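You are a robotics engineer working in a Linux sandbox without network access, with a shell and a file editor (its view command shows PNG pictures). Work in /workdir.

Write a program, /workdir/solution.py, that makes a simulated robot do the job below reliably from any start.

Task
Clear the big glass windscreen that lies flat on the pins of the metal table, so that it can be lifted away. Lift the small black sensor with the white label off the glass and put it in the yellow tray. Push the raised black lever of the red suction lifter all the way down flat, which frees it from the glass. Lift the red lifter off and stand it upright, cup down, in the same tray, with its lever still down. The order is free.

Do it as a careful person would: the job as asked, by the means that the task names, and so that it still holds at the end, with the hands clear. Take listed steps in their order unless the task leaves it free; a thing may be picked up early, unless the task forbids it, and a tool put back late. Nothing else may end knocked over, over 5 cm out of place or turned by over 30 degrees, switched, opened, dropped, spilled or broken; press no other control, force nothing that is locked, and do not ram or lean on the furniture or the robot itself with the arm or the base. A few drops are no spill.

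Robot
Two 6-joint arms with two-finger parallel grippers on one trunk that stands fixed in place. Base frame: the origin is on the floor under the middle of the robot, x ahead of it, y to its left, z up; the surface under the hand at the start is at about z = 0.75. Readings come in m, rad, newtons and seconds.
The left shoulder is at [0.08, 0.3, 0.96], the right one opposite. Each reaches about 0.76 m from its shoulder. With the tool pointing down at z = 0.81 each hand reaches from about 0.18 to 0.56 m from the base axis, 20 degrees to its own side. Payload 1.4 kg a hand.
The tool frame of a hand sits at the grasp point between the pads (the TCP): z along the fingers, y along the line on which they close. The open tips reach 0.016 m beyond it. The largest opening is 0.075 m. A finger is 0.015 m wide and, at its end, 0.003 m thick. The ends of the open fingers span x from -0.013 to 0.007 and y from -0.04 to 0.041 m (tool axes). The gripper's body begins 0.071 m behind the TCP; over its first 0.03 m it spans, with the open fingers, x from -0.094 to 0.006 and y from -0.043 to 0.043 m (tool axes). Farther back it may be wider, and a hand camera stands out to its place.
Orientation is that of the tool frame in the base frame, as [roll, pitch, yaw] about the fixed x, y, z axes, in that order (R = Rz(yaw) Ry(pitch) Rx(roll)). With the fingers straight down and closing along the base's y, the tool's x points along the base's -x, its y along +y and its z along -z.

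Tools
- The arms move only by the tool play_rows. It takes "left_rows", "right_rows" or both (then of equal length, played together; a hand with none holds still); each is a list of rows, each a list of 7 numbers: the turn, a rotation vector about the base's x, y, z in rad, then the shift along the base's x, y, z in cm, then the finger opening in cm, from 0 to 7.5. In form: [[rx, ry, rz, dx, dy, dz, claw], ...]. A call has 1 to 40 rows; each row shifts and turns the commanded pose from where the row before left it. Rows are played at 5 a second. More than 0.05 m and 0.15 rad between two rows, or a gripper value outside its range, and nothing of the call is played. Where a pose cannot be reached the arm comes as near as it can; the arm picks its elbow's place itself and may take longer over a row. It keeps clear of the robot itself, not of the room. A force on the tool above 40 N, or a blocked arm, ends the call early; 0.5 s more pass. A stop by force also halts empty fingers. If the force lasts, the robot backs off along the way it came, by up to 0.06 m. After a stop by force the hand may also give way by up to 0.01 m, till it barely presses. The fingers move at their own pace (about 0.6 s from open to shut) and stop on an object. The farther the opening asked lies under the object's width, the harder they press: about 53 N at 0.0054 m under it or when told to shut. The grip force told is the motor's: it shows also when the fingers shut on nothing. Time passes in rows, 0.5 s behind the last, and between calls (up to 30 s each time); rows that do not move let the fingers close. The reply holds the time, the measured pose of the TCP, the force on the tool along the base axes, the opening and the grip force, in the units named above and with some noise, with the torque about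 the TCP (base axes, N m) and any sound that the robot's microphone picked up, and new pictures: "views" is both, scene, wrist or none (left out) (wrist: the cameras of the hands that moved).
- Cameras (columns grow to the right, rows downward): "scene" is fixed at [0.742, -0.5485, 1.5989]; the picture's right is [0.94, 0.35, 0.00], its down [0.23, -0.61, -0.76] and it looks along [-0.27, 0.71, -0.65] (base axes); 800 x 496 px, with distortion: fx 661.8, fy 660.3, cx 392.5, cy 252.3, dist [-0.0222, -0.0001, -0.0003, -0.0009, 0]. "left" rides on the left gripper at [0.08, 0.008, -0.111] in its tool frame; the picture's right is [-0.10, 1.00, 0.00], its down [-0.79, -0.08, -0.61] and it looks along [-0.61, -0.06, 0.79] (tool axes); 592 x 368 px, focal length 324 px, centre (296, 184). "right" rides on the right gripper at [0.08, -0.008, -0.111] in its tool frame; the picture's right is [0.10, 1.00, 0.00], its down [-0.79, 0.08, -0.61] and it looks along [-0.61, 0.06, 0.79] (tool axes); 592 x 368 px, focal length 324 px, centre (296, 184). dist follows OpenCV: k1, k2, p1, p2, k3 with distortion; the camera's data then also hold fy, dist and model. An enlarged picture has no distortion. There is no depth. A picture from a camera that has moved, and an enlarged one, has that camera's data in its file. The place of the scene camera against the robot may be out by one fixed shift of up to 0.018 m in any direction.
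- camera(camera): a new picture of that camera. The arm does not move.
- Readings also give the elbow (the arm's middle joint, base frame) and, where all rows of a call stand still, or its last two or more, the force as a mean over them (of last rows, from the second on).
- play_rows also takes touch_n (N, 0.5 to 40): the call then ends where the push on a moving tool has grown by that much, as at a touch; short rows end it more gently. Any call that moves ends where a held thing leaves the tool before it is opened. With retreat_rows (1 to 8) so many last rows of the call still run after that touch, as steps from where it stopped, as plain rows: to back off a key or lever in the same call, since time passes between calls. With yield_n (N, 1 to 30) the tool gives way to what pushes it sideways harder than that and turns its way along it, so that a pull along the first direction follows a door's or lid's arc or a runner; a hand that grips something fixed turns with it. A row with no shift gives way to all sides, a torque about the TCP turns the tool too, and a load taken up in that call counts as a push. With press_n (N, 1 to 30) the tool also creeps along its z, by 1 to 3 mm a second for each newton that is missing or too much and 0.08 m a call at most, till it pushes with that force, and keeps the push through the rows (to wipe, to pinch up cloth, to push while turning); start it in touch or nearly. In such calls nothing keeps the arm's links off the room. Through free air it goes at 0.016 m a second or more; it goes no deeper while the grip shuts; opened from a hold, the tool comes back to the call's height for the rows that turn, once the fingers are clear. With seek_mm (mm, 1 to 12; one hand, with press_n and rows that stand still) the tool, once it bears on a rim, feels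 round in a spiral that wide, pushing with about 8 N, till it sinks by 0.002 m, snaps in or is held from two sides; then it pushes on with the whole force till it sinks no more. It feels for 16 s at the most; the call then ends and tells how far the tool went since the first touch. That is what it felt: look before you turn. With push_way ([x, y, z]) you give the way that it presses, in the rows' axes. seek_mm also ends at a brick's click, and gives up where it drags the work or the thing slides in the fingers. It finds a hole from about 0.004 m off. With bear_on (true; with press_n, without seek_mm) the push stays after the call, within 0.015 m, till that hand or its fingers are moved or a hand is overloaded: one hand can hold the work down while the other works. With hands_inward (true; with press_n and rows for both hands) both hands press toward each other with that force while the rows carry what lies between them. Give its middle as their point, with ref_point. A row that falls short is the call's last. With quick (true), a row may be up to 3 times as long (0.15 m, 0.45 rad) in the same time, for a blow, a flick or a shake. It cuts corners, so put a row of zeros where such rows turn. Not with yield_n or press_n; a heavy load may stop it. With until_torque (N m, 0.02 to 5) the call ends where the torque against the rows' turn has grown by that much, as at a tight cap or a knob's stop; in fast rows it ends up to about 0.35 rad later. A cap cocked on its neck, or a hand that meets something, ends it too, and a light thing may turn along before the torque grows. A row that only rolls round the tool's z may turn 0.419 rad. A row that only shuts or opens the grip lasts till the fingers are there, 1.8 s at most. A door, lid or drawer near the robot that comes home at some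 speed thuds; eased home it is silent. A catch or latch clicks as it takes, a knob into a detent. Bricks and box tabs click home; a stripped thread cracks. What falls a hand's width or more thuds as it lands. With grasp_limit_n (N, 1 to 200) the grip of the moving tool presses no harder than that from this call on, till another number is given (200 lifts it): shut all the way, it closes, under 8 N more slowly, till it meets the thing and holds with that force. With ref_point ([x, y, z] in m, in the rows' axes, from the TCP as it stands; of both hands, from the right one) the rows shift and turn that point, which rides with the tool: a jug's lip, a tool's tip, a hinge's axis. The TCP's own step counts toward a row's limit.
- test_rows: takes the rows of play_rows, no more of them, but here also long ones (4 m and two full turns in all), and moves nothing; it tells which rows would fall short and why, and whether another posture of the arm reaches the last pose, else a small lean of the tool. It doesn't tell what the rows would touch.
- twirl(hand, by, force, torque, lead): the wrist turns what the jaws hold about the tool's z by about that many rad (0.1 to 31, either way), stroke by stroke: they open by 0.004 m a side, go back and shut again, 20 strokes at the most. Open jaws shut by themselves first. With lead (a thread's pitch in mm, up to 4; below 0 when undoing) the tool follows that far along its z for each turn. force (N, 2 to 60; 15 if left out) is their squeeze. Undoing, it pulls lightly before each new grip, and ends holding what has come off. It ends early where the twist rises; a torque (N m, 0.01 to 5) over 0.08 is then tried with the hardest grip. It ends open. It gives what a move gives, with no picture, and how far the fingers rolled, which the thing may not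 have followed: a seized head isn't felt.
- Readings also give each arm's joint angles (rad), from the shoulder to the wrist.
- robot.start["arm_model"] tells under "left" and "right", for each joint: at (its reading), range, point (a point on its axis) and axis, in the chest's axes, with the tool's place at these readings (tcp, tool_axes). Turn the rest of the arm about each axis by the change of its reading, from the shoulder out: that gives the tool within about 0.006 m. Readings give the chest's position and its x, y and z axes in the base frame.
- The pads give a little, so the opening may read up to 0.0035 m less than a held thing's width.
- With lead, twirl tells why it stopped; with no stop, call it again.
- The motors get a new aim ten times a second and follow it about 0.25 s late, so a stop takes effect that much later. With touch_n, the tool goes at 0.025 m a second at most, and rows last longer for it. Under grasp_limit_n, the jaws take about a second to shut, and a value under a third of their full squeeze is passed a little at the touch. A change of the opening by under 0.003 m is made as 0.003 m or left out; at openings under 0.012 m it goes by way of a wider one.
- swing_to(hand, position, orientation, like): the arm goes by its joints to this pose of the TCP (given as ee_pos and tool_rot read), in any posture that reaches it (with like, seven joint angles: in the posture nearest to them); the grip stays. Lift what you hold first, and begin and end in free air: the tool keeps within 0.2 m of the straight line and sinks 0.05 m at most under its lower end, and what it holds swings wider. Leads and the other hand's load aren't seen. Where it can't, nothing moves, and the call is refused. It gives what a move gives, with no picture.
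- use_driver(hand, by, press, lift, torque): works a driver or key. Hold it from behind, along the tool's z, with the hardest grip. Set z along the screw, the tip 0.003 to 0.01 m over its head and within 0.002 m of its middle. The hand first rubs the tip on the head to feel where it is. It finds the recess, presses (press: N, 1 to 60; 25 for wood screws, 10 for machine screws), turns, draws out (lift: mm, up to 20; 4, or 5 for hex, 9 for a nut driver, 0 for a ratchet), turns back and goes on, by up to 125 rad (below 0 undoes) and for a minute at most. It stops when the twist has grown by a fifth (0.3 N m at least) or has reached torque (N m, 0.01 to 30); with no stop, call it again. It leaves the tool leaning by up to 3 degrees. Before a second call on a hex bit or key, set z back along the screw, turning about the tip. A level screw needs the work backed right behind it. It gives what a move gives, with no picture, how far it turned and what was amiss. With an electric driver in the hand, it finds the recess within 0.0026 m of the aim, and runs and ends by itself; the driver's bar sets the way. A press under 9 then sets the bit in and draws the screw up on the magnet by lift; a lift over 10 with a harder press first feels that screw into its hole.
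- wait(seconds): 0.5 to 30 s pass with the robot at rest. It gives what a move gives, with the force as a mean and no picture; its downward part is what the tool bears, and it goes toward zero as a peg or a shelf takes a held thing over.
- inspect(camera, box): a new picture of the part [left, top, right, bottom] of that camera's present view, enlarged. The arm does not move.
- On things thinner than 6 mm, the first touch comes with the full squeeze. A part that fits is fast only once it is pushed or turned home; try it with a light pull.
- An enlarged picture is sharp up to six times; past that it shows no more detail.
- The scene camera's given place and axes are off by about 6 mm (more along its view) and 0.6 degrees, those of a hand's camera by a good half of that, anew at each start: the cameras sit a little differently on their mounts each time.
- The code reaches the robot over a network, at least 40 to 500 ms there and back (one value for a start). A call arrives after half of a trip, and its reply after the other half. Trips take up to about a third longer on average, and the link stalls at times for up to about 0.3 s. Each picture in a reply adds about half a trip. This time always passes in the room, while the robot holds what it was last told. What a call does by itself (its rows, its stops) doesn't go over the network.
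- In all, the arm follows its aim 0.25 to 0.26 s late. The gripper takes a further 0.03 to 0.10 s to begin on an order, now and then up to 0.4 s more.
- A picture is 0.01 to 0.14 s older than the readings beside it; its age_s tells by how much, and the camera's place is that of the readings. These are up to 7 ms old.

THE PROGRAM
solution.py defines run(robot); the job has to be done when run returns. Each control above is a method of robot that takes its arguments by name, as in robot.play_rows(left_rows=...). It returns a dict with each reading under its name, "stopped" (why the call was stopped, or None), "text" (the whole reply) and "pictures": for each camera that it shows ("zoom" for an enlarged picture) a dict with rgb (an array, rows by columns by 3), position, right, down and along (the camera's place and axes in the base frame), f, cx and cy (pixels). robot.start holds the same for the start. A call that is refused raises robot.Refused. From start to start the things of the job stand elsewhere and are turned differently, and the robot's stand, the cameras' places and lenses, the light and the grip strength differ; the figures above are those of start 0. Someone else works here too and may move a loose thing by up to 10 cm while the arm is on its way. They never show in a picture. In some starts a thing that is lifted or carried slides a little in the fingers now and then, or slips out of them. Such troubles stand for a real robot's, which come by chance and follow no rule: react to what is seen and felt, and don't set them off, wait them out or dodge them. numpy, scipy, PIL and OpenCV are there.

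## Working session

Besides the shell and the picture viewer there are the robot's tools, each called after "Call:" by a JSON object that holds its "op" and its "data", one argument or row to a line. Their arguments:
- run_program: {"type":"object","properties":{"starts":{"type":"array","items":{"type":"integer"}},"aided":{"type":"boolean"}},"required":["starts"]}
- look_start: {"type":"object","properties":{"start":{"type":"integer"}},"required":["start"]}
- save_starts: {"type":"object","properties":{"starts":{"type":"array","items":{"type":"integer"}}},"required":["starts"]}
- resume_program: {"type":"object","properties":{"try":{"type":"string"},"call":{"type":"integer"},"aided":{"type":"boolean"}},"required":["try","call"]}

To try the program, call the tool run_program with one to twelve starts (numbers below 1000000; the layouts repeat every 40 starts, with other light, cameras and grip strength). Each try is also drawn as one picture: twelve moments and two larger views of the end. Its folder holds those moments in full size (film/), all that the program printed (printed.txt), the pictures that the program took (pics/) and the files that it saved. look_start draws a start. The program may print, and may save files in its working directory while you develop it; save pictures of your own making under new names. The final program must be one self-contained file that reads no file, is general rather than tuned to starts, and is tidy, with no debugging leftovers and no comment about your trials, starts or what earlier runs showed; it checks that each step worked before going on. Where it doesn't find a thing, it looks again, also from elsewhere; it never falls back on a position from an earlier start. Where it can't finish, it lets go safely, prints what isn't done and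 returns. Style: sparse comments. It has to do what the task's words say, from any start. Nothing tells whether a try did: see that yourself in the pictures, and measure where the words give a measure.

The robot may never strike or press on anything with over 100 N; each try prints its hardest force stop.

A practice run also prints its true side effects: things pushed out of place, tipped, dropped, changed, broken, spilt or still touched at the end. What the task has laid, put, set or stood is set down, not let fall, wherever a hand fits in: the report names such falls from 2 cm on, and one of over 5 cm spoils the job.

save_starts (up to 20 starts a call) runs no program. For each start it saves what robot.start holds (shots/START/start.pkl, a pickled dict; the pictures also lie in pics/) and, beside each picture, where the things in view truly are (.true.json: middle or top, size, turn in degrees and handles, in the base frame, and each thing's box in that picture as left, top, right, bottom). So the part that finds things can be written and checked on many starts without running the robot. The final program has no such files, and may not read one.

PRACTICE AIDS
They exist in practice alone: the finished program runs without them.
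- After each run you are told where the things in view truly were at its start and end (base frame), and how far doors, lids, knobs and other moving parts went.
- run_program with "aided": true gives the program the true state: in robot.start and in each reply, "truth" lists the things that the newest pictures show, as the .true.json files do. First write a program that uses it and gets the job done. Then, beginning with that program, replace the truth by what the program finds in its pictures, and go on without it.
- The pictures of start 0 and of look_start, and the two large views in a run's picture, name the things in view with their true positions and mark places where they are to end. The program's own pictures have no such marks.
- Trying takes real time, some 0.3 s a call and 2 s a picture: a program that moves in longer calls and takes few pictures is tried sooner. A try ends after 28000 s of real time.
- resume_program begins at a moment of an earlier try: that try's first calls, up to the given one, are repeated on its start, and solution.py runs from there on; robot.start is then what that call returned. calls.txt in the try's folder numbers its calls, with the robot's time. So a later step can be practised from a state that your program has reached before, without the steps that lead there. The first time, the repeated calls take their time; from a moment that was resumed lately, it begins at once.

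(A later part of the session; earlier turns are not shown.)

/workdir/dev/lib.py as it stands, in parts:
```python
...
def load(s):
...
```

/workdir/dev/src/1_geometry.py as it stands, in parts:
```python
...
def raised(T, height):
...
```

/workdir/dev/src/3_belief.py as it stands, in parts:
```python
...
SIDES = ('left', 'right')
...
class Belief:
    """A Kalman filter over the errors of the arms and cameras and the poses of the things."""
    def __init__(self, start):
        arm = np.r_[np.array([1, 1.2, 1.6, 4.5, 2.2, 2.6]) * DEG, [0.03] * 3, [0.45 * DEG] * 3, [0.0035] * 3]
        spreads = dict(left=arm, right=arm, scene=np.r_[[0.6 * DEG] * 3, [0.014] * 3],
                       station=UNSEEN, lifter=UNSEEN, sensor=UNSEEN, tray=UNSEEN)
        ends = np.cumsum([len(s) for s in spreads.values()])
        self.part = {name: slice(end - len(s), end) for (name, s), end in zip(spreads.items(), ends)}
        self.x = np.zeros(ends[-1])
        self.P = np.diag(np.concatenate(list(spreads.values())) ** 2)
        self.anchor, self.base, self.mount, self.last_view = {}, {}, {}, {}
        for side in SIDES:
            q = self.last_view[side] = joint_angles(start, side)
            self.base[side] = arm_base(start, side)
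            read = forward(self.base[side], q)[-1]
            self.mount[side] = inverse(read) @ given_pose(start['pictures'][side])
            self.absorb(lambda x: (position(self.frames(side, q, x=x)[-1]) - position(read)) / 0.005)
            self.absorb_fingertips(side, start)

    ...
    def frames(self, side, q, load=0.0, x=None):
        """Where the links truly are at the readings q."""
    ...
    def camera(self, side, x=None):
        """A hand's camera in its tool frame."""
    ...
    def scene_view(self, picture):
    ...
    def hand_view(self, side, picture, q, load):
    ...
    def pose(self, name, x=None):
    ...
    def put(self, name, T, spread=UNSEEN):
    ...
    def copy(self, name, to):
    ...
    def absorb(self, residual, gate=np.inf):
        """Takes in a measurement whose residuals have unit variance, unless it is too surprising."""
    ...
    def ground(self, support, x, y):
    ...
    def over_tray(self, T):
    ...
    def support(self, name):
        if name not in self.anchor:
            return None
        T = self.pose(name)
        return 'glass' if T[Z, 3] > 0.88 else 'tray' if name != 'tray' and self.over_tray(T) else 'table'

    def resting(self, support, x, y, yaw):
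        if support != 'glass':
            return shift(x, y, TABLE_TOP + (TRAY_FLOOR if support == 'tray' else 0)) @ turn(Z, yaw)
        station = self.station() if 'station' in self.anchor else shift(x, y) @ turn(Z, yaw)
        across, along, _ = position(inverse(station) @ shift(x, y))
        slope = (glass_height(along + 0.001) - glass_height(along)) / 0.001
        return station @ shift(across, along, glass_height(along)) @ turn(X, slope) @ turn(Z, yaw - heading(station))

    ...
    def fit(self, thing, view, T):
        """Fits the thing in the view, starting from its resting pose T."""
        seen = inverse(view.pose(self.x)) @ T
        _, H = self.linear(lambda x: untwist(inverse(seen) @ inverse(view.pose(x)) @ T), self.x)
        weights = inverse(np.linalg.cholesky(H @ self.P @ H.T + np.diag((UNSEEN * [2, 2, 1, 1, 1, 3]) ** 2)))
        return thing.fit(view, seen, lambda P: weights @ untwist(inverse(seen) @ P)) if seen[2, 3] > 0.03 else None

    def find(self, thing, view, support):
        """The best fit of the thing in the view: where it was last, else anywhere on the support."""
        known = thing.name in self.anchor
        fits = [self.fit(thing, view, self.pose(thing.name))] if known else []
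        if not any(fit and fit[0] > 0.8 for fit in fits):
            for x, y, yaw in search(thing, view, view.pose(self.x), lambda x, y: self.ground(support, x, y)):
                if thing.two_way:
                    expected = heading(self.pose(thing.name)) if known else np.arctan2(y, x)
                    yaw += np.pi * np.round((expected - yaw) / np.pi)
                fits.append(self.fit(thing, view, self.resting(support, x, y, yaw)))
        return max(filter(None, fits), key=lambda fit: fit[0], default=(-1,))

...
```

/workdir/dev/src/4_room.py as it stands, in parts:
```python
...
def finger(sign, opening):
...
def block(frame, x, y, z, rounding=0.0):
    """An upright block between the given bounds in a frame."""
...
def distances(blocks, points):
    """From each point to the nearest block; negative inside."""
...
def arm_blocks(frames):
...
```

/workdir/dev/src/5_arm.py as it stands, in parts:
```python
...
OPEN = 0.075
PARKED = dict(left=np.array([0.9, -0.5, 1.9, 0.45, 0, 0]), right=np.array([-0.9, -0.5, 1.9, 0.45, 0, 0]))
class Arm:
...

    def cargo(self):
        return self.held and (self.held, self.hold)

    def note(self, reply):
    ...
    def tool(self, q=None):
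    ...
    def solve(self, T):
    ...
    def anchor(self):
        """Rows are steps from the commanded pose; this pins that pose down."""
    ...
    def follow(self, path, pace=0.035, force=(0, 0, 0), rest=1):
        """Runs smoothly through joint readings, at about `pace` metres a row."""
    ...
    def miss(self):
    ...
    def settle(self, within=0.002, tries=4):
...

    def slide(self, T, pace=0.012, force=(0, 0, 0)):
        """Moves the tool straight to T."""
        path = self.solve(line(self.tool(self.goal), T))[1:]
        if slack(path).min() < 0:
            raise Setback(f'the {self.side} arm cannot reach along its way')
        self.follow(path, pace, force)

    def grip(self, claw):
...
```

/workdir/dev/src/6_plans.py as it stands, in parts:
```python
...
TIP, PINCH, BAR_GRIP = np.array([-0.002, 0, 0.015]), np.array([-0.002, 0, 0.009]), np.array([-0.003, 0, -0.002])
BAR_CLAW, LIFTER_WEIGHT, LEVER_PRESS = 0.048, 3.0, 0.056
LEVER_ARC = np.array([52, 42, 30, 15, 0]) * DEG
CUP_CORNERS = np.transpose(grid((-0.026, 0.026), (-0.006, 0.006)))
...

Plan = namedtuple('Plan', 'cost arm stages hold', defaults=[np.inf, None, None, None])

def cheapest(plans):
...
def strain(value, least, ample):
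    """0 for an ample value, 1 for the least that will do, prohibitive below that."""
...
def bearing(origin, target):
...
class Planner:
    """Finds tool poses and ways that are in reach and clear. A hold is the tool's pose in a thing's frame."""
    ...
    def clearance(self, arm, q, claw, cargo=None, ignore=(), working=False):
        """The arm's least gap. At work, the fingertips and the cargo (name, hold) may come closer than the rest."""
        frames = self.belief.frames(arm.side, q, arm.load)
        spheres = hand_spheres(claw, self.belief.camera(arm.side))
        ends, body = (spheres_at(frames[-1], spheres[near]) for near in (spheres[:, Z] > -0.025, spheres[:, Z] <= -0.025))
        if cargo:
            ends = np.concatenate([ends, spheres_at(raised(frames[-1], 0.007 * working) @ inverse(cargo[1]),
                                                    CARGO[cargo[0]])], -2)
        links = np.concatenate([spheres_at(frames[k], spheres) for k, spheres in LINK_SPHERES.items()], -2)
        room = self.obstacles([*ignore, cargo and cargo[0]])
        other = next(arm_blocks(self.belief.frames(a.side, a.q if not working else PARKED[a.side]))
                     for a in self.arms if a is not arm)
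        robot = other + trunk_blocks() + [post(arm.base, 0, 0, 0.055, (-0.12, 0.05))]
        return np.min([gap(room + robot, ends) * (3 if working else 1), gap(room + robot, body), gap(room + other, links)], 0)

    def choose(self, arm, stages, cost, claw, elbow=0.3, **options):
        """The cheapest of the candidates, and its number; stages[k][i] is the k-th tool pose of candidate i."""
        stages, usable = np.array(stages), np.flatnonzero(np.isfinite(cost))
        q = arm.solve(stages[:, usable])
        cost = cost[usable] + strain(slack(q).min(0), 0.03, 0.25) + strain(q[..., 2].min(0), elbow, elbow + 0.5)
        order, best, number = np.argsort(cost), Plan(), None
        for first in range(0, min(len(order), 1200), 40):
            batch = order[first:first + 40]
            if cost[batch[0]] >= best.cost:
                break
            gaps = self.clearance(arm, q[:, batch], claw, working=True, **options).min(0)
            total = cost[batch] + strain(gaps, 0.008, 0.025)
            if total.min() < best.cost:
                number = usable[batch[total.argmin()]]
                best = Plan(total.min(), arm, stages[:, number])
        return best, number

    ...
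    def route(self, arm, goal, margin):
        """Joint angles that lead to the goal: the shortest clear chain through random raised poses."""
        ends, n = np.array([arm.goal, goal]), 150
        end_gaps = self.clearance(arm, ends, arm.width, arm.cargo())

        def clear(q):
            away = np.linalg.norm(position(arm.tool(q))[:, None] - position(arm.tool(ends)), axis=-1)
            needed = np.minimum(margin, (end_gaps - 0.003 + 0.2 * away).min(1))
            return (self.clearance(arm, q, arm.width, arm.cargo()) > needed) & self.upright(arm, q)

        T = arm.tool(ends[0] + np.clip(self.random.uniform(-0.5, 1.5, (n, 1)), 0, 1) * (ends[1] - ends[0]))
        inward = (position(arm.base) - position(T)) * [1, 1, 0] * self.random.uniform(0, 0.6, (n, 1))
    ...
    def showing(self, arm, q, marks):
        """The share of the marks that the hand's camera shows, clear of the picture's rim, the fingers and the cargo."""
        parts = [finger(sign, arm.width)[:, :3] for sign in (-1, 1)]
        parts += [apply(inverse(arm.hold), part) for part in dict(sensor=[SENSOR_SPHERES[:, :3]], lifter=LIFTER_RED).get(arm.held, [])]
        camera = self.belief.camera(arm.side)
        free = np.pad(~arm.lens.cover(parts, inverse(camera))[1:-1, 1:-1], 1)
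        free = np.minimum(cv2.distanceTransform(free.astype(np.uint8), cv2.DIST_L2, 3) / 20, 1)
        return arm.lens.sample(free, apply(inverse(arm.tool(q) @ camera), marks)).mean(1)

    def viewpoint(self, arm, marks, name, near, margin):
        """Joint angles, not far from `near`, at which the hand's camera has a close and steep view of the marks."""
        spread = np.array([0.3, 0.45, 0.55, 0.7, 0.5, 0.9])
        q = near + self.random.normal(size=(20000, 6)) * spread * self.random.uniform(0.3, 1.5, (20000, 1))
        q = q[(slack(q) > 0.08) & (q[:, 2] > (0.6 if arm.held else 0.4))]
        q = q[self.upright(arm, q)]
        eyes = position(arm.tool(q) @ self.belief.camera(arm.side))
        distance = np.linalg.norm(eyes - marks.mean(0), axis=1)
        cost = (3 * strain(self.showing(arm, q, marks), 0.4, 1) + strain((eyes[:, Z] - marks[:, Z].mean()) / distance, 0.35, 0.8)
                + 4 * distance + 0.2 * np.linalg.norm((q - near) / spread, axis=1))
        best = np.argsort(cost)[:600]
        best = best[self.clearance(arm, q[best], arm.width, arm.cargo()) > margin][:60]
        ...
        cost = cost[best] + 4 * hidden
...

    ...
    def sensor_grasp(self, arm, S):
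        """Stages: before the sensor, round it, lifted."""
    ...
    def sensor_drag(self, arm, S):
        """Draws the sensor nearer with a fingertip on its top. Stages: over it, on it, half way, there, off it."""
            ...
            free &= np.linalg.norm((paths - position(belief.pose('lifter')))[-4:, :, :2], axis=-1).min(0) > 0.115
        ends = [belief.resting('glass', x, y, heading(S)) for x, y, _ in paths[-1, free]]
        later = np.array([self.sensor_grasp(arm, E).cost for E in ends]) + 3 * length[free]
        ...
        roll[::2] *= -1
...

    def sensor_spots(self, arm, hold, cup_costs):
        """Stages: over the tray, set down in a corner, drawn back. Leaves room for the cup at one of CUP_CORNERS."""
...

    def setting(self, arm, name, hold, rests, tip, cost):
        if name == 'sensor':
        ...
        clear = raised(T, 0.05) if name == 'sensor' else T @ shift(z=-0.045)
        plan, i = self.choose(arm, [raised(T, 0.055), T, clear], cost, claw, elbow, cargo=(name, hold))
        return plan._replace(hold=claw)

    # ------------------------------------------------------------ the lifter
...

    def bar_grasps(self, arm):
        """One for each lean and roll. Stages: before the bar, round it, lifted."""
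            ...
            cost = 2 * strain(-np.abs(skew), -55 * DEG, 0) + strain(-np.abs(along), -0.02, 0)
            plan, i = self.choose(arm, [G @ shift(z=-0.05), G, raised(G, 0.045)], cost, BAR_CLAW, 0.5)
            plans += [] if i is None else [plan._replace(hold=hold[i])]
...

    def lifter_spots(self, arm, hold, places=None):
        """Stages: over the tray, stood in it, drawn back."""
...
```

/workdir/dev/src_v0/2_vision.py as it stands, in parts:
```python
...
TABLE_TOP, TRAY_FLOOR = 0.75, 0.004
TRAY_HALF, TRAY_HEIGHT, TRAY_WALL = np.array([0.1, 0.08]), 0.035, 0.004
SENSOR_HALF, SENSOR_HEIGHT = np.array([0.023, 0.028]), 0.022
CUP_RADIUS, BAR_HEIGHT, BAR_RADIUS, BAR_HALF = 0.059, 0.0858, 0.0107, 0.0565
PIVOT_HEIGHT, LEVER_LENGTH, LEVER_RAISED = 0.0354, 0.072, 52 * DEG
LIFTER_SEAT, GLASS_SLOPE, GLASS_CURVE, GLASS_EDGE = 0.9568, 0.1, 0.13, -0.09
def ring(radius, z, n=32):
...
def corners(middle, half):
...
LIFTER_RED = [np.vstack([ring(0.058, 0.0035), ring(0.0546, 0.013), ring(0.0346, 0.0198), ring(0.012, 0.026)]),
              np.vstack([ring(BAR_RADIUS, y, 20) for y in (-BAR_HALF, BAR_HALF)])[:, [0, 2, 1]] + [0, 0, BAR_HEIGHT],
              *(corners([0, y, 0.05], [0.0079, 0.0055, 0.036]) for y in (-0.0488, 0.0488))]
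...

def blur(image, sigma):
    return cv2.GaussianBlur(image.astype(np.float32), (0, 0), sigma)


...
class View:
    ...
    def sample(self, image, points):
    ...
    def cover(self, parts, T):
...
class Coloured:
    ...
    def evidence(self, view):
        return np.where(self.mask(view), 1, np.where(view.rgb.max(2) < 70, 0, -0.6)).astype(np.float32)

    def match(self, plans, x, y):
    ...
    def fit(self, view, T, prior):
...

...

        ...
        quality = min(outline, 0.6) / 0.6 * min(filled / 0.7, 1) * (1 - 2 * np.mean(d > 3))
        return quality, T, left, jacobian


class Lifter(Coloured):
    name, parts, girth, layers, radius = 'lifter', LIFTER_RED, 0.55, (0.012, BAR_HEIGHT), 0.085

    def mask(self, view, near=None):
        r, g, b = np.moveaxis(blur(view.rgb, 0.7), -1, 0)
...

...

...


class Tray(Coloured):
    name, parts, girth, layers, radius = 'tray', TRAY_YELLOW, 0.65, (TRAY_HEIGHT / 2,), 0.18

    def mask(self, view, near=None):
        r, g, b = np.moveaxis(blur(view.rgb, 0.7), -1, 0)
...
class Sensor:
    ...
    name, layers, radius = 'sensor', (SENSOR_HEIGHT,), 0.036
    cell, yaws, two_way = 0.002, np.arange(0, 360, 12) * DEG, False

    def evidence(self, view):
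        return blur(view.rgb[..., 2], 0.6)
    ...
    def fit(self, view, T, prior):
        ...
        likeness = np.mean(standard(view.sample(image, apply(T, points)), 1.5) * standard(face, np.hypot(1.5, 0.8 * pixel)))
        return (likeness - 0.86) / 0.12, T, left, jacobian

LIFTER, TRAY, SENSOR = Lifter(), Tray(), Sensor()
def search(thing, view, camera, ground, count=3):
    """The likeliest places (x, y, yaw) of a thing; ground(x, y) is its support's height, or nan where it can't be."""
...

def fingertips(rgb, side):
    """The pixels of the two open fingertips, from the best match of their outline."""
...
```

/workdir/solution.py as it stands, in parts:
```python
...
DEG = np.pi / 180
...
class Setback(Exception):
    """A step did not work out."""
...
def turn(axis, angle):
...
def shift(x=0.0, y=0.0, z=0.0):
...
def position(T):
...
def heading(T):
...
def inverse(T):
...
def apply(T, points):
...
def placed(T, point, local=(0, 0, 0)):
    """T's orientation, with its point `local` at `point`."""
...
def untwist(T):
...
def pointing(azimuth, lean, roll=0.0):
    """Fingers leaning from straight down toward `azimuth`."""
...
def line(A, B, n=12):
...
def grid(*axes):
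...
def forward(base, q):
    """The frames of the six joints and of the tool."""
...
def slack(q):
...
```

```bash
cd /workdir; python3 - <<'EOF'
p='dev/src/3_belief.py'; s=open(p).read()
a=s.index("    def find(self, thing")
s=s[:a]+'''    def candidates(self, thing, view):
        """Resting poses, anywhere, at which the view may show the thing."""
        for support in ('table',) if thing is TRAY else ('glass', 'table') if thing.name in self.anchor else ('glass',):
            for x, y, yaw in search(thing, view, view.pose(self.x), lambda x, y: self.ground(support, x, y)):
                if thing.two_way:
                    expected = heading(self.pose(thing.name)) if thing.name in self.anchor else np.arctan2(y, x)
                    yaw += np.pi * np.round((expected - yaw) / np.pi)
                yield self.resting(thing, support, x, y, yaw)

    def sight(self, thing, view, roam=True):
        """Takes in where the view shows the thing: at its last place or, with roam, anywhere. Returns whether it does."""
        fit = self.fit(thing, view, self.pose(thing.name)) if thing.name in self.anchor else Fit()
        if roam and fit.quality < 0.8:
            fits = [self.fit(thing, view, T) for T in self.candidates(thing, view)]
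            best = max(fits, key=lambda other: other.quality, default=fit)
            fit = best if best.quality > max(0.7, fit.quality + 0.1) else fit
        if fit.quality < 0.5:
            return False
        Q, U = np.linalg.qr(fit.jacobian)
        floor = np.diag(np.r_[[0.3 * DEG] * 3, [0.0005 + 0.002 * fit.pose[Z, 3]] * 3] ** 2)
        whiten = inverse(np.linalg.cholesky(np.eye(6) + U @ floor @ U.T))

        def residual(x):
            return (untwist(inverse(view.pose(x) @ fit.pose) @ self.pose(thing.name, x)) @ U.T + Q.T @ fit.left) @ whiten.T

        if thing.name in self.anchor and self.absorb(residual, gate=30):
            return True
        if not roam or fit.quality < 0.7:
            return False
        T = view.pose(self.x) @ fit.pose
        self.put(thing.name, self.resting(thing, 'glass' if T[Z, 3] > 0.88 else 'table', *position(T)[:2], heading(T)))
        self.absorb(residual)
        if 'station' not in self.anchor and thing is LIFTER:
            self.copy('lifter', 'station')
        return True
'''
s=s.replace("if seen[2, 3] > 0.03 else None","if seen[Z, 3] > 0.03 else Fit()")
s=s.replace('''    def resting(self, support, x, y, yaw):
        if support != 'glass':
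            return shift(x, y, TABLE_TOP + (TRAY_FLOOR if support == 'tray' else 0)) @ turn(Z, yaw)''','''    def resting(self, thing, support, x, y, yaw):
        if support != 'glass':
            return shift(x, y, TABLE_TOP + TRAY_FLOOR * (thing is not TRAY and self.over_tray(shift(x, y)))) @ turn(Z, yaw)''')
open(p,'w').write(s)

p='dev/src/2_vision.py'; s=open(p).read()
s=s.replace("            return None\n        points = view.unbent","            return Fit()\n        points = view.unbent")
s=s.replace("return quality, T, left, jacobian","return Fit(quality, T, left, jacobian)").replace("return (likeness - 0.86) / 0.12, T, left, jacobian","return Fit((likeness - 0.86) / 0.12, T, left, jacobian)")
s=s.replace("def blur(image","Fit = namedtuple('Fit', 'quality pose left jacobian', defaults=[-1, None, None, None])\n\n\ndef blur(image")
s=s.replace("""        return np.where(self.mask(view), 1, np.where(view.rgb.max(2) < 70, 0, -0.6)).astype(np.float32)
""","""        may_hide = (view.rgb.max(2) < 70) | LIFTER.mask(view)
        return np.where(self.mask(view), 1, np.where(may_hide, 0, -0.6)).astype(np.float32)
""")
s=s.replace("""0.55, (0.012, BAR_HEIGHT), 0.085
""","""0.55, (0.012, BAR_HEIGHT), 0.085
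    marks = np.vstack([ring(0.055, 0.01, 10), [(0, y, BAR_HEIGHT) for y in (-BAR_HALF, -0.02, 0.02, BAR_HALF)]])
""")
s=s.replace("""0.65, (TRAY_HEIGHT / 2,), 0.18
""","""0.65, (TRAY_HEIGHT / 2,), 0.18
    marks = np.array([(x, y, TRAY_HEIGHT) for x in (-0.1, -0.03, 0.03, 0.1) for y in (-0.08, 0, 0.08) if y or abs(x) == 0.1])
""")
s=s.replace("""    cell, yaws, two_way = 0.002, np.arange(0, 360, 12) * DEG, False
""","""    cell, yaws, two_way = 0.002, np.arange(0, 360, 12) * DEG, False
    marks = ring(0.027, SENSOR_HEIGHT, 8)
""")
s=s.replace('''def fingertips(''','''def lever_angle(view, T, unhidden):
    """The angle at which the lever best explains the dark patch on the red lifter at T."""
    red = view.cover(LIFTER_RED, T)
    darkness = np.where(LIFTER.mask(view, red), -1, 1) * (red & unhidden)
    lever, angles = corners([-LEVER_LENGTH / 2, 0, 0], [LEVER_LENGTH / 2, 0.013, 0.003]), np.linspace(0, LEVER_RAISED, 9)
    return angles[np.argmax([darkness[view.cover([lever], T @ shift(z=PIVOT_HEIGHT) @ turn(Y, a))].sum() for a in angles])]


def fingertips(''')
open(p,'w').write(s)

p='dev/src/6_plans.py'; s=open(p).read()
s=s.replace("belief.resting('glass', x, y","belief.resting(SENSOR, 'glass', x, y")
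s=s.replace("""        other = next(arm_blocks(self.belief.frames(a.side, a.q if not working else PARKED[a.side]))
                     for a in self.arms if a is not arm)
""","""        other = next(arm_blocks(forward(idle.base, PARKED[idle.side])) for idle in self.arms if idle is not arm)
""")
s=s.replace("arm.width, arm.cargo()","*arm.state()")
a=s.index("        parts = [finger(sign"); b=s.index("    def viewpoint")
s=s[:a]+'''        free = cv2.distanceTransform(np.pad(arm.unhidden()[1:-1, 1:-1], 1).astype(np.uint8), cv2.DIST_L2, 3)
        return arm.lens.sample(np.minimum(free / 20, 1), apply(inverse(arm.tool(q) @ self.belief.camera(arm.side)), marks)).mean(1)

'''+s[b:]
s=s.replace("'cost arm stages hold', defaults=[np.inf, None, None, None]","'cost arm stages hold claw', defaults=[np.inf, None, None, None, None]")
s=s.replace("best = Plan(total.min(), arm, stages[:, number])","best = Plan(total.min(), arm, stages[:, number], claw=claw)")
s=s.replace("""        plan, i = self.choose(arm, [raised(T, 0.055), T, clear], cost, claw, elbow, cargo=(name, hold))
        return plan._replace(hold=claw)
""","""        return self.choose(arm, [raised(T, 0.055), T, clear], cost, claw, elbow, cargo=(name, hold))[0]
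""")
s=s.replace('''        plan, i = self.choose(arm, [raised(T, 0.055)''','''XX''')
s=s.replace('''    def setting(self''','''    def relay(self, arm, hold):
        """Sets the sensor down on the table, where the other arm reaches it too."""
        other = next(idle for idle in self.arms if idle is not arm)
        x, y, yaw, tip = grid(np.arange(0.26, 0.5, 0.03), np.arange(-0.2, 0.21, 0.04), np.arange(0, 360, 20) * DEG, np.array([0, 15, 30]) * DEG)
        S = shift(x, y, TABLE_TOP) @ turn(Z, yaw)
        cost = (strain(np.nan_to_num(self.belief.ground('table', x - 0.04, y) - TABLE_TOP, nan=-1), -0.5, 0)
                + strain(distances([block(self.belief.pose('tray'), (-0.1, 0.1), (-0.08, 0.08), (-1, 1))], position(S)), 0.05, 0.1)
                + strain(-np.linalg.norm(position(S) - position(other.base), axis=1), -0.6, -0.4) + strain(-tip, -35 * DEG, 0))
        return self.setting(arm, 'sensor', hold, S, tip, cost)

    def setting(self''')
open(p,'w').write(s)

p='dev/src/5_arm.py'; s=open(p).read()
s=s.replace('''    def cargo(self):
        return self.held and (self.held, self.hold)
''','''    def state(self):
        """The opening of the fingers, and their cargo."""
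        return (self.width, (self.held, self.hold)) if self.held else (self.claw, None)

    def unhidden(self):
        """The part of the camera's picture that the fingers and their cargo leave free."""
        parts = [finger(sign, self.state()[0])[:, :3] for sign in (-1, 1)]
        if self.held:
            parts += [apply(inverse(self.hold), part) for part in (LIFTER_RED if self.held == 'lifter' else [SENSOR_SPHERES[:, :3]])]
        return ~self.lens.cover(parts, inverse(self.belief.camera(self.side)))
''')
s=s.replace('''    def slide(self, T, pace=0.012, force=(0, 0, 0)):
        """Moves the tool straight to T."""
        path = self.solve(line(self.tool(self.goal), T))[1:]
''','''    def slide(self, *poses, pace=0.012, force=(0, 0, 0)):
        """Moves the tool straight from pose to pose."""
        path = self.solve(np.vstack([line(A, B)[1:] for A, B in zip([self.tool(self.goal), *poses], poses)]))
''')
open(p,'w').write(s)
EOF
cat > dev/src/7_job.py <<'EOF'


# ---------------------------------------------------------------- the job

THINGS = dict(lifter=LIFTER, tray=TRAY, sensor=SENSOR)
REGIONS = dict(glass=[(0.68, 0.1), (0.68, -0.14), (0.52, -0.4), (0.4, -0.58)],
               table=[(0.38, 0.05), (0.36, -0.15), (0.36, 0.26), (0.22, -0.3)])


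class Job:
    def __init__(self, robot):
        self.robot, self.belief = robot, Belief(robot.start)
        self.arms = [Arm(robot, side, self.belief) for side in SIDES]
        self.planner = Planner(self.belief, self.arms)
        self.seen = {side: set() for side in SIDES}

    # ------------------------------------------------------------ moving

    def margin(self, arm):
        return 0.06 if not self.seen[arm.side] else 0.035 if arm.load else 0.025

    def park(self, arm):
        if np.abs(arm.goal - PARKED[arm.side]).max() > 0.05:
            arm.trim *= 0
            arm.follow(self.planner.route(arm, PARKED[arm.side], self.margin(arm)))

    def travel(self, arm, q):
        self.park(next(idle for idle in self.arms if idle is not arm))
        if not arm.held:
            arm.trim *= 0
        arm.follow(self.planner.route(arm, q, self.margin(arm)), pace=0.025 if arm.held else 0.035, rest=2)

    def approach(self, plan, thing):
        """Goes to the plan's first stage, has a last look, and returns the stages fitted to it."""
        arm, before = plan.arm, self.belief.pose(thing.name)
        self.travel(arm, arm.solve(plan.stages[0]))
        if not self.glance(arm, thing):
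            self.survey(thing)
        change = self.belief.pose(thing.name) @ inverse(before)
        if np.linalg.norm(apply(change @ before, thing.marks) - apply(before, thing.marks), axis=1).max() > 0.015:
            raise Setback(f'the {thing.name} has moved')
        stages = change @ plan.stages
        arm.slide(stages[0])
        arm.settle()
        return stages

    # ------------------------------------------------------------ looking

    def survey(self, *things):
        view = self.belief.scene_view(self.robot.camera(camera='scene')['pictures']['scene'])
        return all([self.belief.sight(thing, view) for thing in things])

    def glance(self, arm, thing):
        """Sights the thing with the hand's camera, and whatever else is in plain view."""
        belief, reply = self.belief, self.robot.camera(camera=arm.side)
        arm.note(reply)
        view = belief.hand_view(arm.side, reply['pictures'][arm.side], arm.q, arm.load)
        if arm.held == 'lifter':
            arm.hold = belief.hold(view, arm.side, arm.hold)
        seen = {thing.name} if belief.sight(thing, view) else set()
        for other in THINGS.values():
            if other is not thing and other.name in belief.anchor and other.name != arm.held:
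                plain = self.planner.showing(arm, arm.q[None], apply(belief.pose(other.name), other.marks))[0] > 0.7
                if plain and belief.sight(other, view, roam=False):
                    seen.add(other.name)
        self.seen[arm.side] |= seen
        if thing is LIFTER and 'lifter' in seen:
            self.planner.lever = lever_angle(view, inverse(view.pose(belief.x)) @ belief.pose('lifter'), arm.unhidden())
        return thing.name in seen

    def look(self, arm, thing, near):
        """Takes the hand's camera to a good view of the thing, near the joint angles of the work."""
        for _ in range(2):
            marks = apply(self.belief.pose(thing.name), thing.marks)
            self.travel(arm, self.planner.viewpoint(arm, marks, thing.name, near, self.margin(arm)))
            if self.glance(arm, thing):
                return
            self.survey(thing)
        self.find(thing)
        raise Setback(f'the {thing.name} was not where it was expected')

    def find(self, thing):
        """Searches the glass and the table, first with the fixed camera and then with the hands' cameras."""
        busy = [arm for arm in self.arms if arm.held]
        if not busy:
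            for arm in self.arms:
                self.park(arm)
        if self.survey(thing):
            return
        for support in ('table',) if thing is TRAY else ('glass', 'table') if thing.name in self.belief.anchor else ('glass',):
            for x, y in REGIONS[support]:
                marks = ring(0.12, LIFTER_SEAT if support == 'glass' else TABLE_TOP, 10) + [x, y, 0]
                arm = busy[0] if busy else self.nearest(shift(x, y))
                try:
                    self.travel(arm, self.planner.viewpoint(arm, marks, thing.name, self.facing(arm, shift(x, y)), 0.06))
                except Setback:
                    continue
                if self.glance(arm, thing):
                    return
        raise Setback(f'the {thing.name} is nowhere to be seen')

    def nearest(self, T):
        return min(self.arms, key=lambda arm: np.linalg.norm(position(T) - position(arm.base)))

    def facing(self, arm, T):
        return np.array([bearing(arm.base, T), 0.3, 1.3, 0.9, 0, 0])

    def acquaint(self, arm):
        """Views of the large things tell how the arm truly stands."""
        for thing in (LIFTER, TRAY):
            if thing.name not in self.seen[arm.side]:
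                self.look(arm, thing, self.facing(arm, self.belief.pose(thing.name)))

    def prepare(self, make_plan, thing):
        """Plans, looks at the thing closely with the chosen arm, and plans again."""
        plan = make_plan(self.arms)
        arm = plan.arm or self.nearest(self.belief.pose(thing.name))
        arm.claw = OPEN
        self.acquaint(arm)
        self.look(arm, thing, arm.solve(plan.stages[0]) if plan.arm and slack(arm.solve(plan.stages[0])) > 0
                  else self.facing(arm, self.belief.pose(thing.name)))
        plan = make_plan([arm])
        if not plan.arm:
            raise Setback(f'the {arm.side} arm cannot get at the {thing.name}')
        return plan

    # ------------------------------------------------------------ the sensor

    def cup_costs(self):
        if self.belief.support('lifter') == 'tray':
            return np.zeros(1)
        grasps = [grasp for arm in self.arms for grasp in self.planner.bar_grasps(arm, ignore=['lever', 'sensor'])]
        costs = np.array([min((grasp.cost + self.planner.lifter_spots(grasp.arm, grasp.hold, corner[None]).cost
                               for grasp in grasps), default=np.inf) for corner in CUP_CORNERS])
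        return np.minimum(costs, 20) - min(costs.min(), 20)

    def sensor_plan(self, arms):
        """A grasp if there is a good one, else a drag that leads to one."""
        S, plans = self.belief.pose('sensor'), []
        for arm in arms:
            grasp = self.planner.sensor_grasp(arm, S)
            drag = self.planner.sensor_drag(arm, S) if grasp.cost > 1.5 and self.belief.support('sensor') == 'glass' else Plan()
            plan = cheapest([grasp, drag._replace(cost=drag.cost + 0.5)])
            if plan.arm:
                hold = grasp.hold if plan is grasp else placed(pointing(0, 45 * DEG), (0, 0, 0.013), PINCH)
                plans.append(plan._replace(cost=plan.cost + min(6, self.planner.sensor_spots(arm, hold, 0).cost)))
        return cheapest(plans)

    def fetch_sensor(self):
        plan = self.prepare(self.sensor_plan, SENSOR)
        arm = plan.arm
        arm.claw = plan.claw
        stages = self.approach(plan, SENSOR)
        if plan.hold is None:
            self.drag_sensor(arm, *stages[1:])
            return
        arm.slide(stages[1], pace=0.008)
        if arm.miss()[Z] > 0.012:
            arm.slide(stages[0])
            raise Setback('a finger met something on its way round the sensor')
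        arm.settle()
        arm.grip(0)
        if abs(arm.width - 2 * SENSOR_HALF @ np.abs(plan.hold[:2, Y])) > 0.005:
            arm.grip(OPEN)
            arm.slide(stages[0])
            raise Setback('the grasp missed the sensor')
        arm.held, arm.hold = 'sensor', plan.hold
        arm.slide(stages[2])

    def drag_sensor(self, arm, on, half, end, off):
        press = (0, 0, -2.0)
        arm.slide(on, pace=0.005, force=press)
        arm.slide(half, end, pace=0.008, force=press)
        arm.slide(off)
        tip = position(end @ shift(*TIP))
        self.belief.put('sensor', self.belief.resting(SENSOR, 'glass', *tip[:2], heading(self.belief.pose('sensor'))))

    def place_sensor(self, arm):
        plan = self.planner.sensor_spots(arm, arm.hold, self.cup_costs())
        self.set_down(plan if plan.cost < 7 else cheapest([plan._replace(cost=plan.cost - 5), self.planner.relay(arm, arm.hold)]))

    # ------------------------------------------------------------ the lifter

    def push_lever(self):
        plan = self.prepare(lambda arms: cheapest(map(self.planner.lever_push, arms)), LIFTER)
        if self.planner.lever < LEVER_RAISED / 4:
            return
        arm = plan.arm
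        arm.claw = plan.claw
        stages = self.approach(plan, LIFTER)
        for stage, angle in zip(stages[1:], LEVER_ARC):
            arm.slide(stage, pace=0.005, force=(self.belief.pose('lifter') @ turn(Y, angle))[:3, Z] * -3)
        arm.slide(stages[-1])
        self.planner.lever = 0

    def lifter_plan(self, arms):
        grasps = [grasp for arm in arms for grasp in self.planner.bar_grasps(arm)]
        return cheapest(grasp._replace(cost=grasp.cost + self.planner.lifter_spots(grasp.arm, grasp.hold).cost) for grasp in grasps)

    def fetch_lifter(self):
        plan = self.prepare(self.lifter_plan, LIFTER)
        if self.planner.lever > LEVER_RAISED / 4:
            raise Setback('the lever is not down')
        arm = plan.arm
        arm.claw = plan.claw
        before, around, lifted = self.approach(plan, LIFTER)
        arm.slide(around, pace=0.008)
        arm.settle()
        arm.grip(0)
        if abs(arm.width - 2 * BAR_RADIUS) > 0.004:
            arm.grip(plan.claw)
            arm.slide(before)
            raise Setback("the grasp missed the lifter's bar")
        arm.held, arm.hold = 'lifter', inverse(self.belief.pose('lifter')) @ arm.tool()
        for share, T in zip((0.5, 1, 1), line(around, lifted, 4)[1:]):
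            arm.load = share * LIFTER_WEIGHT
            arm.slide(T, pace=0.006)
        arm.settle(0.005, 2)

    def place_lifter(self, arm):
        self.set_down(self.planner.lifter_spots(arm, arm.hold))

    def set_down(self, plan):
        if not plan.arm:
            raise Setback('there is no way to set it down in the tray')
        arm, thing, hold = plan.arm, THINGS[plan.arm.held], plan.arm.hold
        if arm.load:
            self.travel(arm, arm.solve(raised(plan.stages[0], 0.02)))
            arm.settle(0.005, 2)
        over, down, _ = stages = self.approach(plan, TRAY)
        over, down, back = placed(stages, position(stages @ inverse(hold)), position(inverse(arm.hold)))
        arm.slide(raised(down, 0.012), pace=0.008)
        if arm.miss()[Z] > 0.013:
            arm.slide(over)
            raise Setback(f'the {thing.name} met something on its way down')
        arm.settle()
        for share in (0.5, 0) if arm.load else (0,):
            arm.load, arm.trim = share * arm.load, share * arm.trim if arm.load else arm.trim
            arm.slide(raised(down, -0.003), pace=0.005)
        T = arm.tool() @ inverse(arm.hold)
        arm.grip(plan.claw)
        arm.held = None
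        self.belief.put(thing.name, self.belief.resting(thing, 'table', *position(T)[:2], heading(T)))
        arm.slide(back, pace=0.008)
        arm.claw = OPEN
        self.look(arm, thing, arm.goal)

    # ------------------------------------------------------------ the whole

    def begin(self):
        view = self.belief.scene_view(self.robot.start['pictures']['scene'])
        if self.belief.sight(LIFTER, view):
            self.belief.sight(TRAY, view)
            self.belief.sight(SENSOR, view)
        for arm in self.arms:
            arm.follow([arm.solve(raised(arm.tool(), 0.06)), arm.goal - [0, 0.55, 0, 0, 0, 0], PARKED[arm.side]])
            arm.anchor()

    def undone(self):
        held = [arm.held for arm in self.arms]
        return ([f'the {name} is not in the tray' for name in ('sensor', 'lifter') if name in held or self.belief.support(name) != 'tray']
                + ['the lever is not down'] * int(self.planner.lever > LEVER_RAISED / 4))

    def step(self):
        belief = self.belief
        for thing in THINGS.values():
            if thing.name not in belief.anchor:
                self.find(thing)
        for arm in self.arms:
            if arm.held:
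                return (self.place_sensor if arm.held == 'sensor' else self.place_lifter)(arm)
        if belief.support('sensor') != 'tray' and (belief.support('lifter') == 'tray' or self.sensor_plan(self.arms).arm):
            self.fetch_sensor()
        elif self.planner.lever > LEVER_RAISED / 4:
            self.push_lever()
        else:
            self.fetch_lifter()

    def recover(self):
        for arm in self.arms:
            if arm.held and arm.width < 0.012:
                thing, arm.held, arm.load = THINGS[arm.held], None, 0.0
                arm.claw = OPEN
                self.find(thing)

    def run(self):
        self.begin()
        for _ in range(20):
            if not self.undone():
                break
            try:
                self.recover()
                self.step()
            except Setback as setback:
                print(f'Setback: {setback}.')
        for arm in self.arms:
            self.park(arm)
        print('Not done: ' + '; '.join(self.undone()) if self.undone() else 'Done.')


def run(robot):
    Job(robot).run()
EOF
python3 - <<'EOF'
p='/workdir/dev/src/6_plans.py'; s=open(p).read()
s=s.replace("def bar_grasps(self, arm):","def bar_grasps(self, arm, ignore=()):").replace("cost, BAR_CLAW, 0.5)","cost, BAR_CLAW, 0.5, ignore=ignore)")
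open(p,'w').write(s)
p='/workdir/dev/src/3_belief.py'; s=open(p).read()
s+='''
    def hold(self, view, side, hold):
        """The hold on the lifter, as the hand's camera shows it."""
        expected, spread = inverse(hold @ self.camera(side)), np.r_[np.array([3, 5, 3]) * DEG, [0.008] * 3]
        fit = LIFTER.fit(view, expected, lambda P: untwist(inverse(expected) @ P) / spread)
        return inverse(self.camera(side) @ fit.pose) if fit.quality > 0.5 else hold
'''
open(p,'w').write(s)
EOF
cat > dev/debug.py <<'EOF'


# ================= development harness
import pickle, time, traceback
np.set_printoptions(precision=1, suppress=True, linewidth=200)
LOG, EVENTS, TRUTH, NOW = [], [], {}, {'n': 0, 't': 0}
def ev(*a):
    EVENTS.append('%3d %5.1f ' % (NOW['n'], NOW['t']) + ' '.join(map(str, a)))
class Spy:
    def __init__(s, robot): s.robot, s.start, s.Refused = robot, robot.start, robot.Refused; s.take(robot.start)
    def take(s, r):
        NOW['t'] = r.get('time_s', NOW['t'])
        for t in r.get('truth') or []: TRUTH[t['name']] = {**TRUTH.get(t['name'], {}), **t}
    def __getattr__(s, name):
        def call(**k):
            r = getattr(s.robot, name)(**k); NOW['n'] += 1; s.take(r)
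            j = NOW.get('job')
            LOG.append(dict(n=NOW['n'], name=name, reply=r, args=k, arms=j and {a.side: dict(load=a.load, held=a.held, hold=a.hold, goal=a.goal.copy(), aim=a.aim.copy(), trim=a.trim.copy()) for a in j.arms}))
            if 'heard' in r['text']: ev('   ', [x for x in r['text'].split('\n') if 'heard' in x])
            if r.get('stopped'): ev('   STOP', r['stopped'])
            return r
        return call
def true_pose(name):
    t = TRUTH.get({'lifter': 'suction lifter', 'tray': 'kit tray', 'sensor': 'rain sensor'}[name])
    if not t or 'centre' not in t: return None
    c = np.array(t['centre']); yaw = t['yaw'] + (90 if name == 'lifter' else 0)
    return c, yaw, t.get('tilt')
def err(b, name):
    t = true_pose(name)
    if t is None or name not in b.anchor: return ''
    T = b.pose(name) @ shift(z={'lifter': 0.0485, 'tray': 0.0175, 'sensor': 0.011}[name]); m = 360 if name == 'sensor' else 180
    return 'err ' + str(np.r_[1000 * (position(T) - t[0]), (heading(T) / DEG - t[1] + m / 2) % m - m / 2].round().astype(int))
def wrap(cls, name, after):
    f = getattr(cls, name)
    def g(s, *a, **k):
        r = f(s, *a, **k); after(s, r, *a, **k); return r
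    setattr(cls, name, g)
def lean_of(T): return np.degrees(np.arccos(-T[2, 2]))
wrap(Belief, 'fit', lambda s, r, *a: NOW.setdefault('q', []).append(round(float(r.quality), 2)))
_sight = Belief.sight
def sight(s, thing, view, roam=True):
    rel = lambda: position(inverse(view.pose(s.x)) @ s.pose(thing.name)) if thing.name in s.anchor else np.full(3, np.nan)
    NOW['q'] = []; a = rel(); anchor = s.anchor.get(thing.name); r = _sight(s, thing, view, roam); b = rel()
    ev('    sight', thing.name, 'scene' if view.f > 450 else 'hand', 'ok' if r else 'MISS', 'NEW' * (s.anchor.get(thing.name) is not anchor), NOW['q'], 'd', 1000 * (b - a), 'range %.2f' % np.linalg.norm(b), err(s, thing.name)); return r
Belief.sight = sight
_hold = Belief.hold
def hold(s, view, side, h):
    r = _hold(s, view, side, h); v = untwist(h @ inverse(r)); ev('    hold', 'MISS' * (r is h), v[:3] / DEG, v[3:] * 1000); return r
Belief.hold = hold
_lever = lever_angle
def lever_angle(*a):
    r = _lever(*a); ev('    lever seen %.0f' % (r / DEG), 'true', TRUTH.get('red lifter lever', {}).get('now')); return r
def state(a): return 'miss %s lean %.0f q %s' % ((1000 * a.miss()).round().astype(int), lean_of(a.tool()), np.array2string(a.q, precision=2))
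wrap(Job, 'travel', lambda s, r, a, q: ev('  travel', a.side, state(a)))
wrap(Arm, 'settle', lambda a, r, *x, **k: ev('  settle', (1000 * a.miss()).round().astype(int), 'trim', a.trim / DEG))
def things(): return ' '.join('%s %s y%s t%s' % (n[0], np.array2string(t[0], precision=3), t[1], t[2]) for n in ('sensor', 'lifter') for t in [true_pose(n)] if t)
wrap(Arm, 'slide', lambda a, r, *x, **k: ev('  slide', (1000 * a.miss()).round().astype(int), np.array2string(position(a.tool()), precision=3), things(), TRUTH.get('red lifter lever', {}).get('now', '')))
wrap(Arm, 'grip', lambda a, r, c: ev('  grip', c, a.width, things()))
def announce(name):
    f = getattr(Job, name)
    def g(s, *a, **k):
        p = a[0] if a and isinstance(a[0], Plan) else None
        ev(name.upper(), *(['cost %.1f' % p.cost, p.arm and 'lean %.0f' % lean_of(p.stages[1])] if p else [x.name for x in a if hasattr(x, 'name')]))
        try: return f(s, *a, **k)
        except Setback as e: ev('SETBACK in', name, e); raise
    setattr(Job, name, g)
for _n in ('fetch_sensor', 'drag_sensor', 'place_sensor', 'push_lever', 'fetch_lifter', 'place_lifter', 'approach', 'look', 'find'): announce(_n)
def run(robot):
    t0 = time.process_time()
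    try:
        job = NOW['job'] = Job(Spy(robot)); job.run()
    except Exception:
        print(traceback.format_exc()[-900:]); ev(traceback.format_exc())
    b = NOW['job'].belief
    for s in SIDES: ev(s, b.x[b.part[s]][:6] / DEG, b.x[b.part[s]][6:9] * 1000, b.x[b.part[s]][9:12] / DEG, b.x[b.part[s]][12:] * 1000)
    print('calls', NOW['n'], 'time', NOW['t'], 'cpu %.0f' % (time.process_time() - t0))
    open('events.txt', 'w').write('\n'.join(EVENTS) + '\n'); pickle.dump([robot.start] + LOG, open('log.pkl', 'wb'))
EOF
cat > dev/build.sh <<'EOF'
#!/bin/sh
cd /workdir; cat dev/src/*.py > solution.py
[ "$1" = final ] || cat dev/debug.py >> solution.py
python3 -c "import solution" && wc -l solution.py
EOF
chmod +x dev/build.sh; dev/build.sh
```

```text
1469 solution.py
```

Call:
{"op": "run_program", "data": {
  "starts": [5],
  "aided": true
}}

```text
start 5: the program ran to its end; ended at 34 s after 7 calls; force stops 0; side effects: none; picture: runs/014_start5/film.png
truly, at the start (base frame, m): rain sensor middle [0.674, -0.148, 0.983], turned 49.0 degrees; kit tray top [0.429, 0.039, 0.754], turned 49.0 degrees; red lifter lever middle [0.604, 0.056, 1.014], turned to 51.9 degrees (shut 0.0, open 52.0); suction lifter middle [0.62, 0.056, 1.005], turned -90.0 degrees; near stop roller middle [0.494, -0.24, 0.901], turned to 0.0 degrees (shut 0.0, open 360.0); kit tray middle [0.429, 0.039, 0.767], turned 49.0 degrees; far stop roller middle [0.494, -0.61, 0.901], turned to 0.0 degrees (shut 0.0, open 360.0); glass feeler middle [0.74, 0.37, 0.88], slid to 0.0108 (shut 0.0, open 0.025)
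truly, at the end (base frame, m): rain sensor middle [0.674, -0.148, 0.983], turned 49.0 degrees; kit tray top [0.429, 0.039, 0.754], turned 49.0 degrees; red lifter lever middle [0.604, 0.056, 1.014], turned to 51.9 degrees (shut 0.0, open 52.0); suction lifter middle [0.62, 0.056, 1.005], turned -90.0 degrees; near stop roller middle [0.494, -0.24, 0.901], turned to 0.0 degrees (shut 0.0, open 360.0); kit tray middle [0.429, 0.039, 0.767], turned 49.0 degrees
truly, parts that move: red lifter lever turns from 0 (shut) to 52 (open) degrees: 51.9 at the start, 51.9 to 51.9 on the way, 51.9 at the end; near stop roller turns from 0 (shut) to 360 (open) degrees: 0 at the start, 0 to 0 on the way, 0 at the end; far stop roller turns from 0 (shut) to 360 (open) degrees: 0 at the start, 0 to 0 on the way, 0 at the end; glass feeler slides from 0 (shut) to 25 (open) mm: 10.8 at the start, 10.8 to 10.8 on the way, 10.8 at the end
tion.py", line 1209, in prepare
    self.acquaint(arm)
    ~~~~~~~~~~~~~^^^^^
  File "solution.py", line 1202, in acquaint
    self.look(arm, thing, self.facing(arm, self.belief.pose(thing.name)))
    ~~~~~~~~~^^^^^^^^^^^^^^^^^^^^^^^^^^^^^^^^^^^^^^^^^^^^^^^^^^^^^^^^^^^^
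  File "solution.py", line 1456, in g
    try: return f(s, *a, **k)
                ~^^^^^^^^^^^^
  File "solution.py", line 1166, in look
    if self.glance(arm, thing):
       ~~~~~~~~~~~^^^^^^^^^^^^
  File "solution.py", line 1146, in glance
    arm.note(reply)
    ~~~~~~~~^^^^^^^
  File "solution.py", line 752, in note
    self.q = joint_angles(reply, self.side)
             ~~~~~~~~~~~~^^^^^^^^^^^^^^^^^^
  File "solution.py", line 137, in joint_angles
    q, sign = np.array(reply[side + '_joint angles']), 1 if side == 'right' else -1
                       ~~~~~^^^^^^^^^^^^^^^^^^^^^^^^
KeyError: 'right_joint angles'

calls 7 time 34.0 cpu 7
```

```bash
cd /workdir; cat runs/014_start5/events.txt | head -20; python3 - <<'EOF'
import pickle
L=pickle.load(open('runs/014_start5/log.pkl','rb'))
r=L[-1]['reply']; print(r.keys()); print(r['text'][:800]); p=r['pictures']['right']; print({k:v for k,v in p.items() if k!='rgb'})
print(L[-2]['reply']['text'][:1500])
EOF
```

```text
  0   0.0     sight lifter scene ok NEW [1.0] d [nan nan nan] range 1.34 err [14 31  0  0]
  0   0.0     sight tray scene ok NEW [1.0] d [nan nan nan] range 1.37 err [16 36  0  0]
  0   0.0     sight sensor scene ok NEW [0.95, -0.25, 0.25] d [nan nan nan] range 1.26 err [23 35  0 -2]
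  4  17.1 FETCH_SENSOR
  4  17.1 LOOK lifter
  6  34.0   travel right miss [-1  1 -3] lean 62 q [ 0.7   0.49  0.78  0.81  0.31 -1.11]
  7  34.0 Traceback (most recent call last):
  File "solution.py", line 1463, in run
    job = NOW['job'] = Job(Spy(robot)); job.run()
                                        ~~~~~~~^^
  File "solution.py", line 1383, in run
    self.step()
    ~~~~~~~~~^^
  File "solution.py", line 1363, in step
    self.fetch_sensor()
    ~~~~~~~~~~~~~~~~~^^
  File "solution.py", line 1456, in g
    try: return f(s, *a, **k)
                ~^^^^^^^^^^^^
  File "solution.py", line 1240, in fetch_sensor
dict_keys(['stopped', 'text', 'taken', 'truth', 'pictures'])
taken
{'position': array([ 0.4796, -0.1108,  1.1816]), 'right': array([-0.4896,  0.0231, -0.8716]), 'down': array([-0.7132,  0.5645,  0.4156]), 'along': array([ 0.5017,  0.8252, -0.2599]), 'f': 323.9, 'cx': 296.0, 'cy': 184.0, 'age_s': 0.029}
time_s: 34.0
left_ee_pos: [0.282, 0.5831, 1.1271]
left_tool_rot: [-3.133, 1.293, -2.225]
left_force: [0.9, 0.8, 1.4]
left_mean force: [0.95, 0.43, 1.38]
left_ft_torque: [-0.04, 0.01, 0.01]
left_gripper_width: 0.075
left_grasp_force: 0.1
left_joint angles: [-0.906, -0.504, 0.0, 2.14, 0.213, 1.571, 0.003]
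left_elbow: [-0.0059, 0.215, 1.191]
right_ee_pos: [0.5508, 0.0002, 1.1449]
right_tool_rot: [-2.068, 0.257, -1.354]
right_force: [-4.3, -5.3, -2.6]
right_mean force: [-5.18, -4.65, -4.1]
right_ft_torque: [0.06, 0.03, 0.04]
right_gripper_width: 0.075
right_grasp_force: 0.0
right_joint angles: [0.703, 0.49, 0.0, 1.018, 0.569, 1.88, -1.115]
right_elbow: [0.1701, -0.2071, 1.193]
right joints allow a turn about the tool's z of: [3.142, -0.873]
chest position: [-0.0, -0.0, 0.96]
chest axes: [[1.0, 0.0, 0.0], [0.0, 1.0, 0.0], [0.0, 0.0, 1.0]]
```

```bash
cd /workdir; python3 - <<'EOF'
p='dev/src/7_job.py'; s=open(p).read()
s=s.replace("""        belief, reply = self.belief, self.robot.camera(camera=arm.side)
        arm.note(reply)
        view = belief.hand_view(arm.side, reply['pictures'][arm.side], arm.q, arm.load)
""","""        belief, picture = self.belief, self.robot.camera(camera=arm.side)['pictures'][arm.side]
        view = belief.hand_view(arm.side, picture, arm.q, arm.load)
""")
open(p,'w').write(s)
EOF
dev/build.sh
```

```text
1468 solution.py
```

Call:
{"op": "run_program", "data": {
  "starts": [5],
  "aided": true
}}

```text
start 5: the program ran to its end; ended at 258 s after 98 calls; force stops 0; side effects: none; picture: runs/015_start5/film.png
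truly, at the start (base frame, m): rain sensor middle [0.674, -0.148, 0.983], turned 49.0 degrees; kit tray top [0.429, 0.039, 0.754], turned 49.0 degrees; red lifter lever middle [0.604, 0.056, 1.014], turned to 51.9 degrees (shut 0.0, open 52.0); suction lifter middle [0.62, 0.056, 1.005], turned -90.0 degrees; near stop roller middle [0.494, -0.24, 0.901], turned to 0.0 degrees (shut 0.0, open 360.0); kit tray middle [0.429, 0.039, 0.767], turned 49.0 degrees; far stop roller middle [0.494, -0.61, 0.901], turned to 0.0 degrees (shut 0.0, open 360.0); glass feeler middle [0.74, 0.37, 0.88], slid to 0.0108 (shut 0.0, open 0.025)
truly, at the end (base frame, m): rain sensor middle [0.368, 0.02, 0.765], turned -143.0 degrees; kit tray top [0.434, 0.039, 0.754], turned 49.0 degrees; red lifter lever middle [0.436, 0.048, 0.791], turned to -0.0 degrees (shut 0.0, open 52.0); suction lifter middle [0.461, 0.056, 0.802], turned -73.0 degrees; far stop roller middle [0.494, -0.61, 0.901], turned to 0.0 degrees (shut 0.0, open 360.0)
truly, parts that move: red lifter lever turns from 0 (shut) to 52 (open) degrees: 51.9 at the start, 0 to 51.9 on the way, -0 at the end; near stop roller turns from 0 (shut) to 360 (open) degrees: 0 at the start, 0 to 0 on the way, 0 at the end; far stop roller turns from 0 (shut) to 360 (open) degrees: 0 at the start, 0 to 0 on the way, 0 at the end; glass feeler slides from 0 (shut) to 25 (open) mm: 10.8 at the start, 10.8 to 10.8 on the way, 10.8 at the end
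Setback: the lifter has moved.
Done.
calls 98 time 257.5 cpu 22
```

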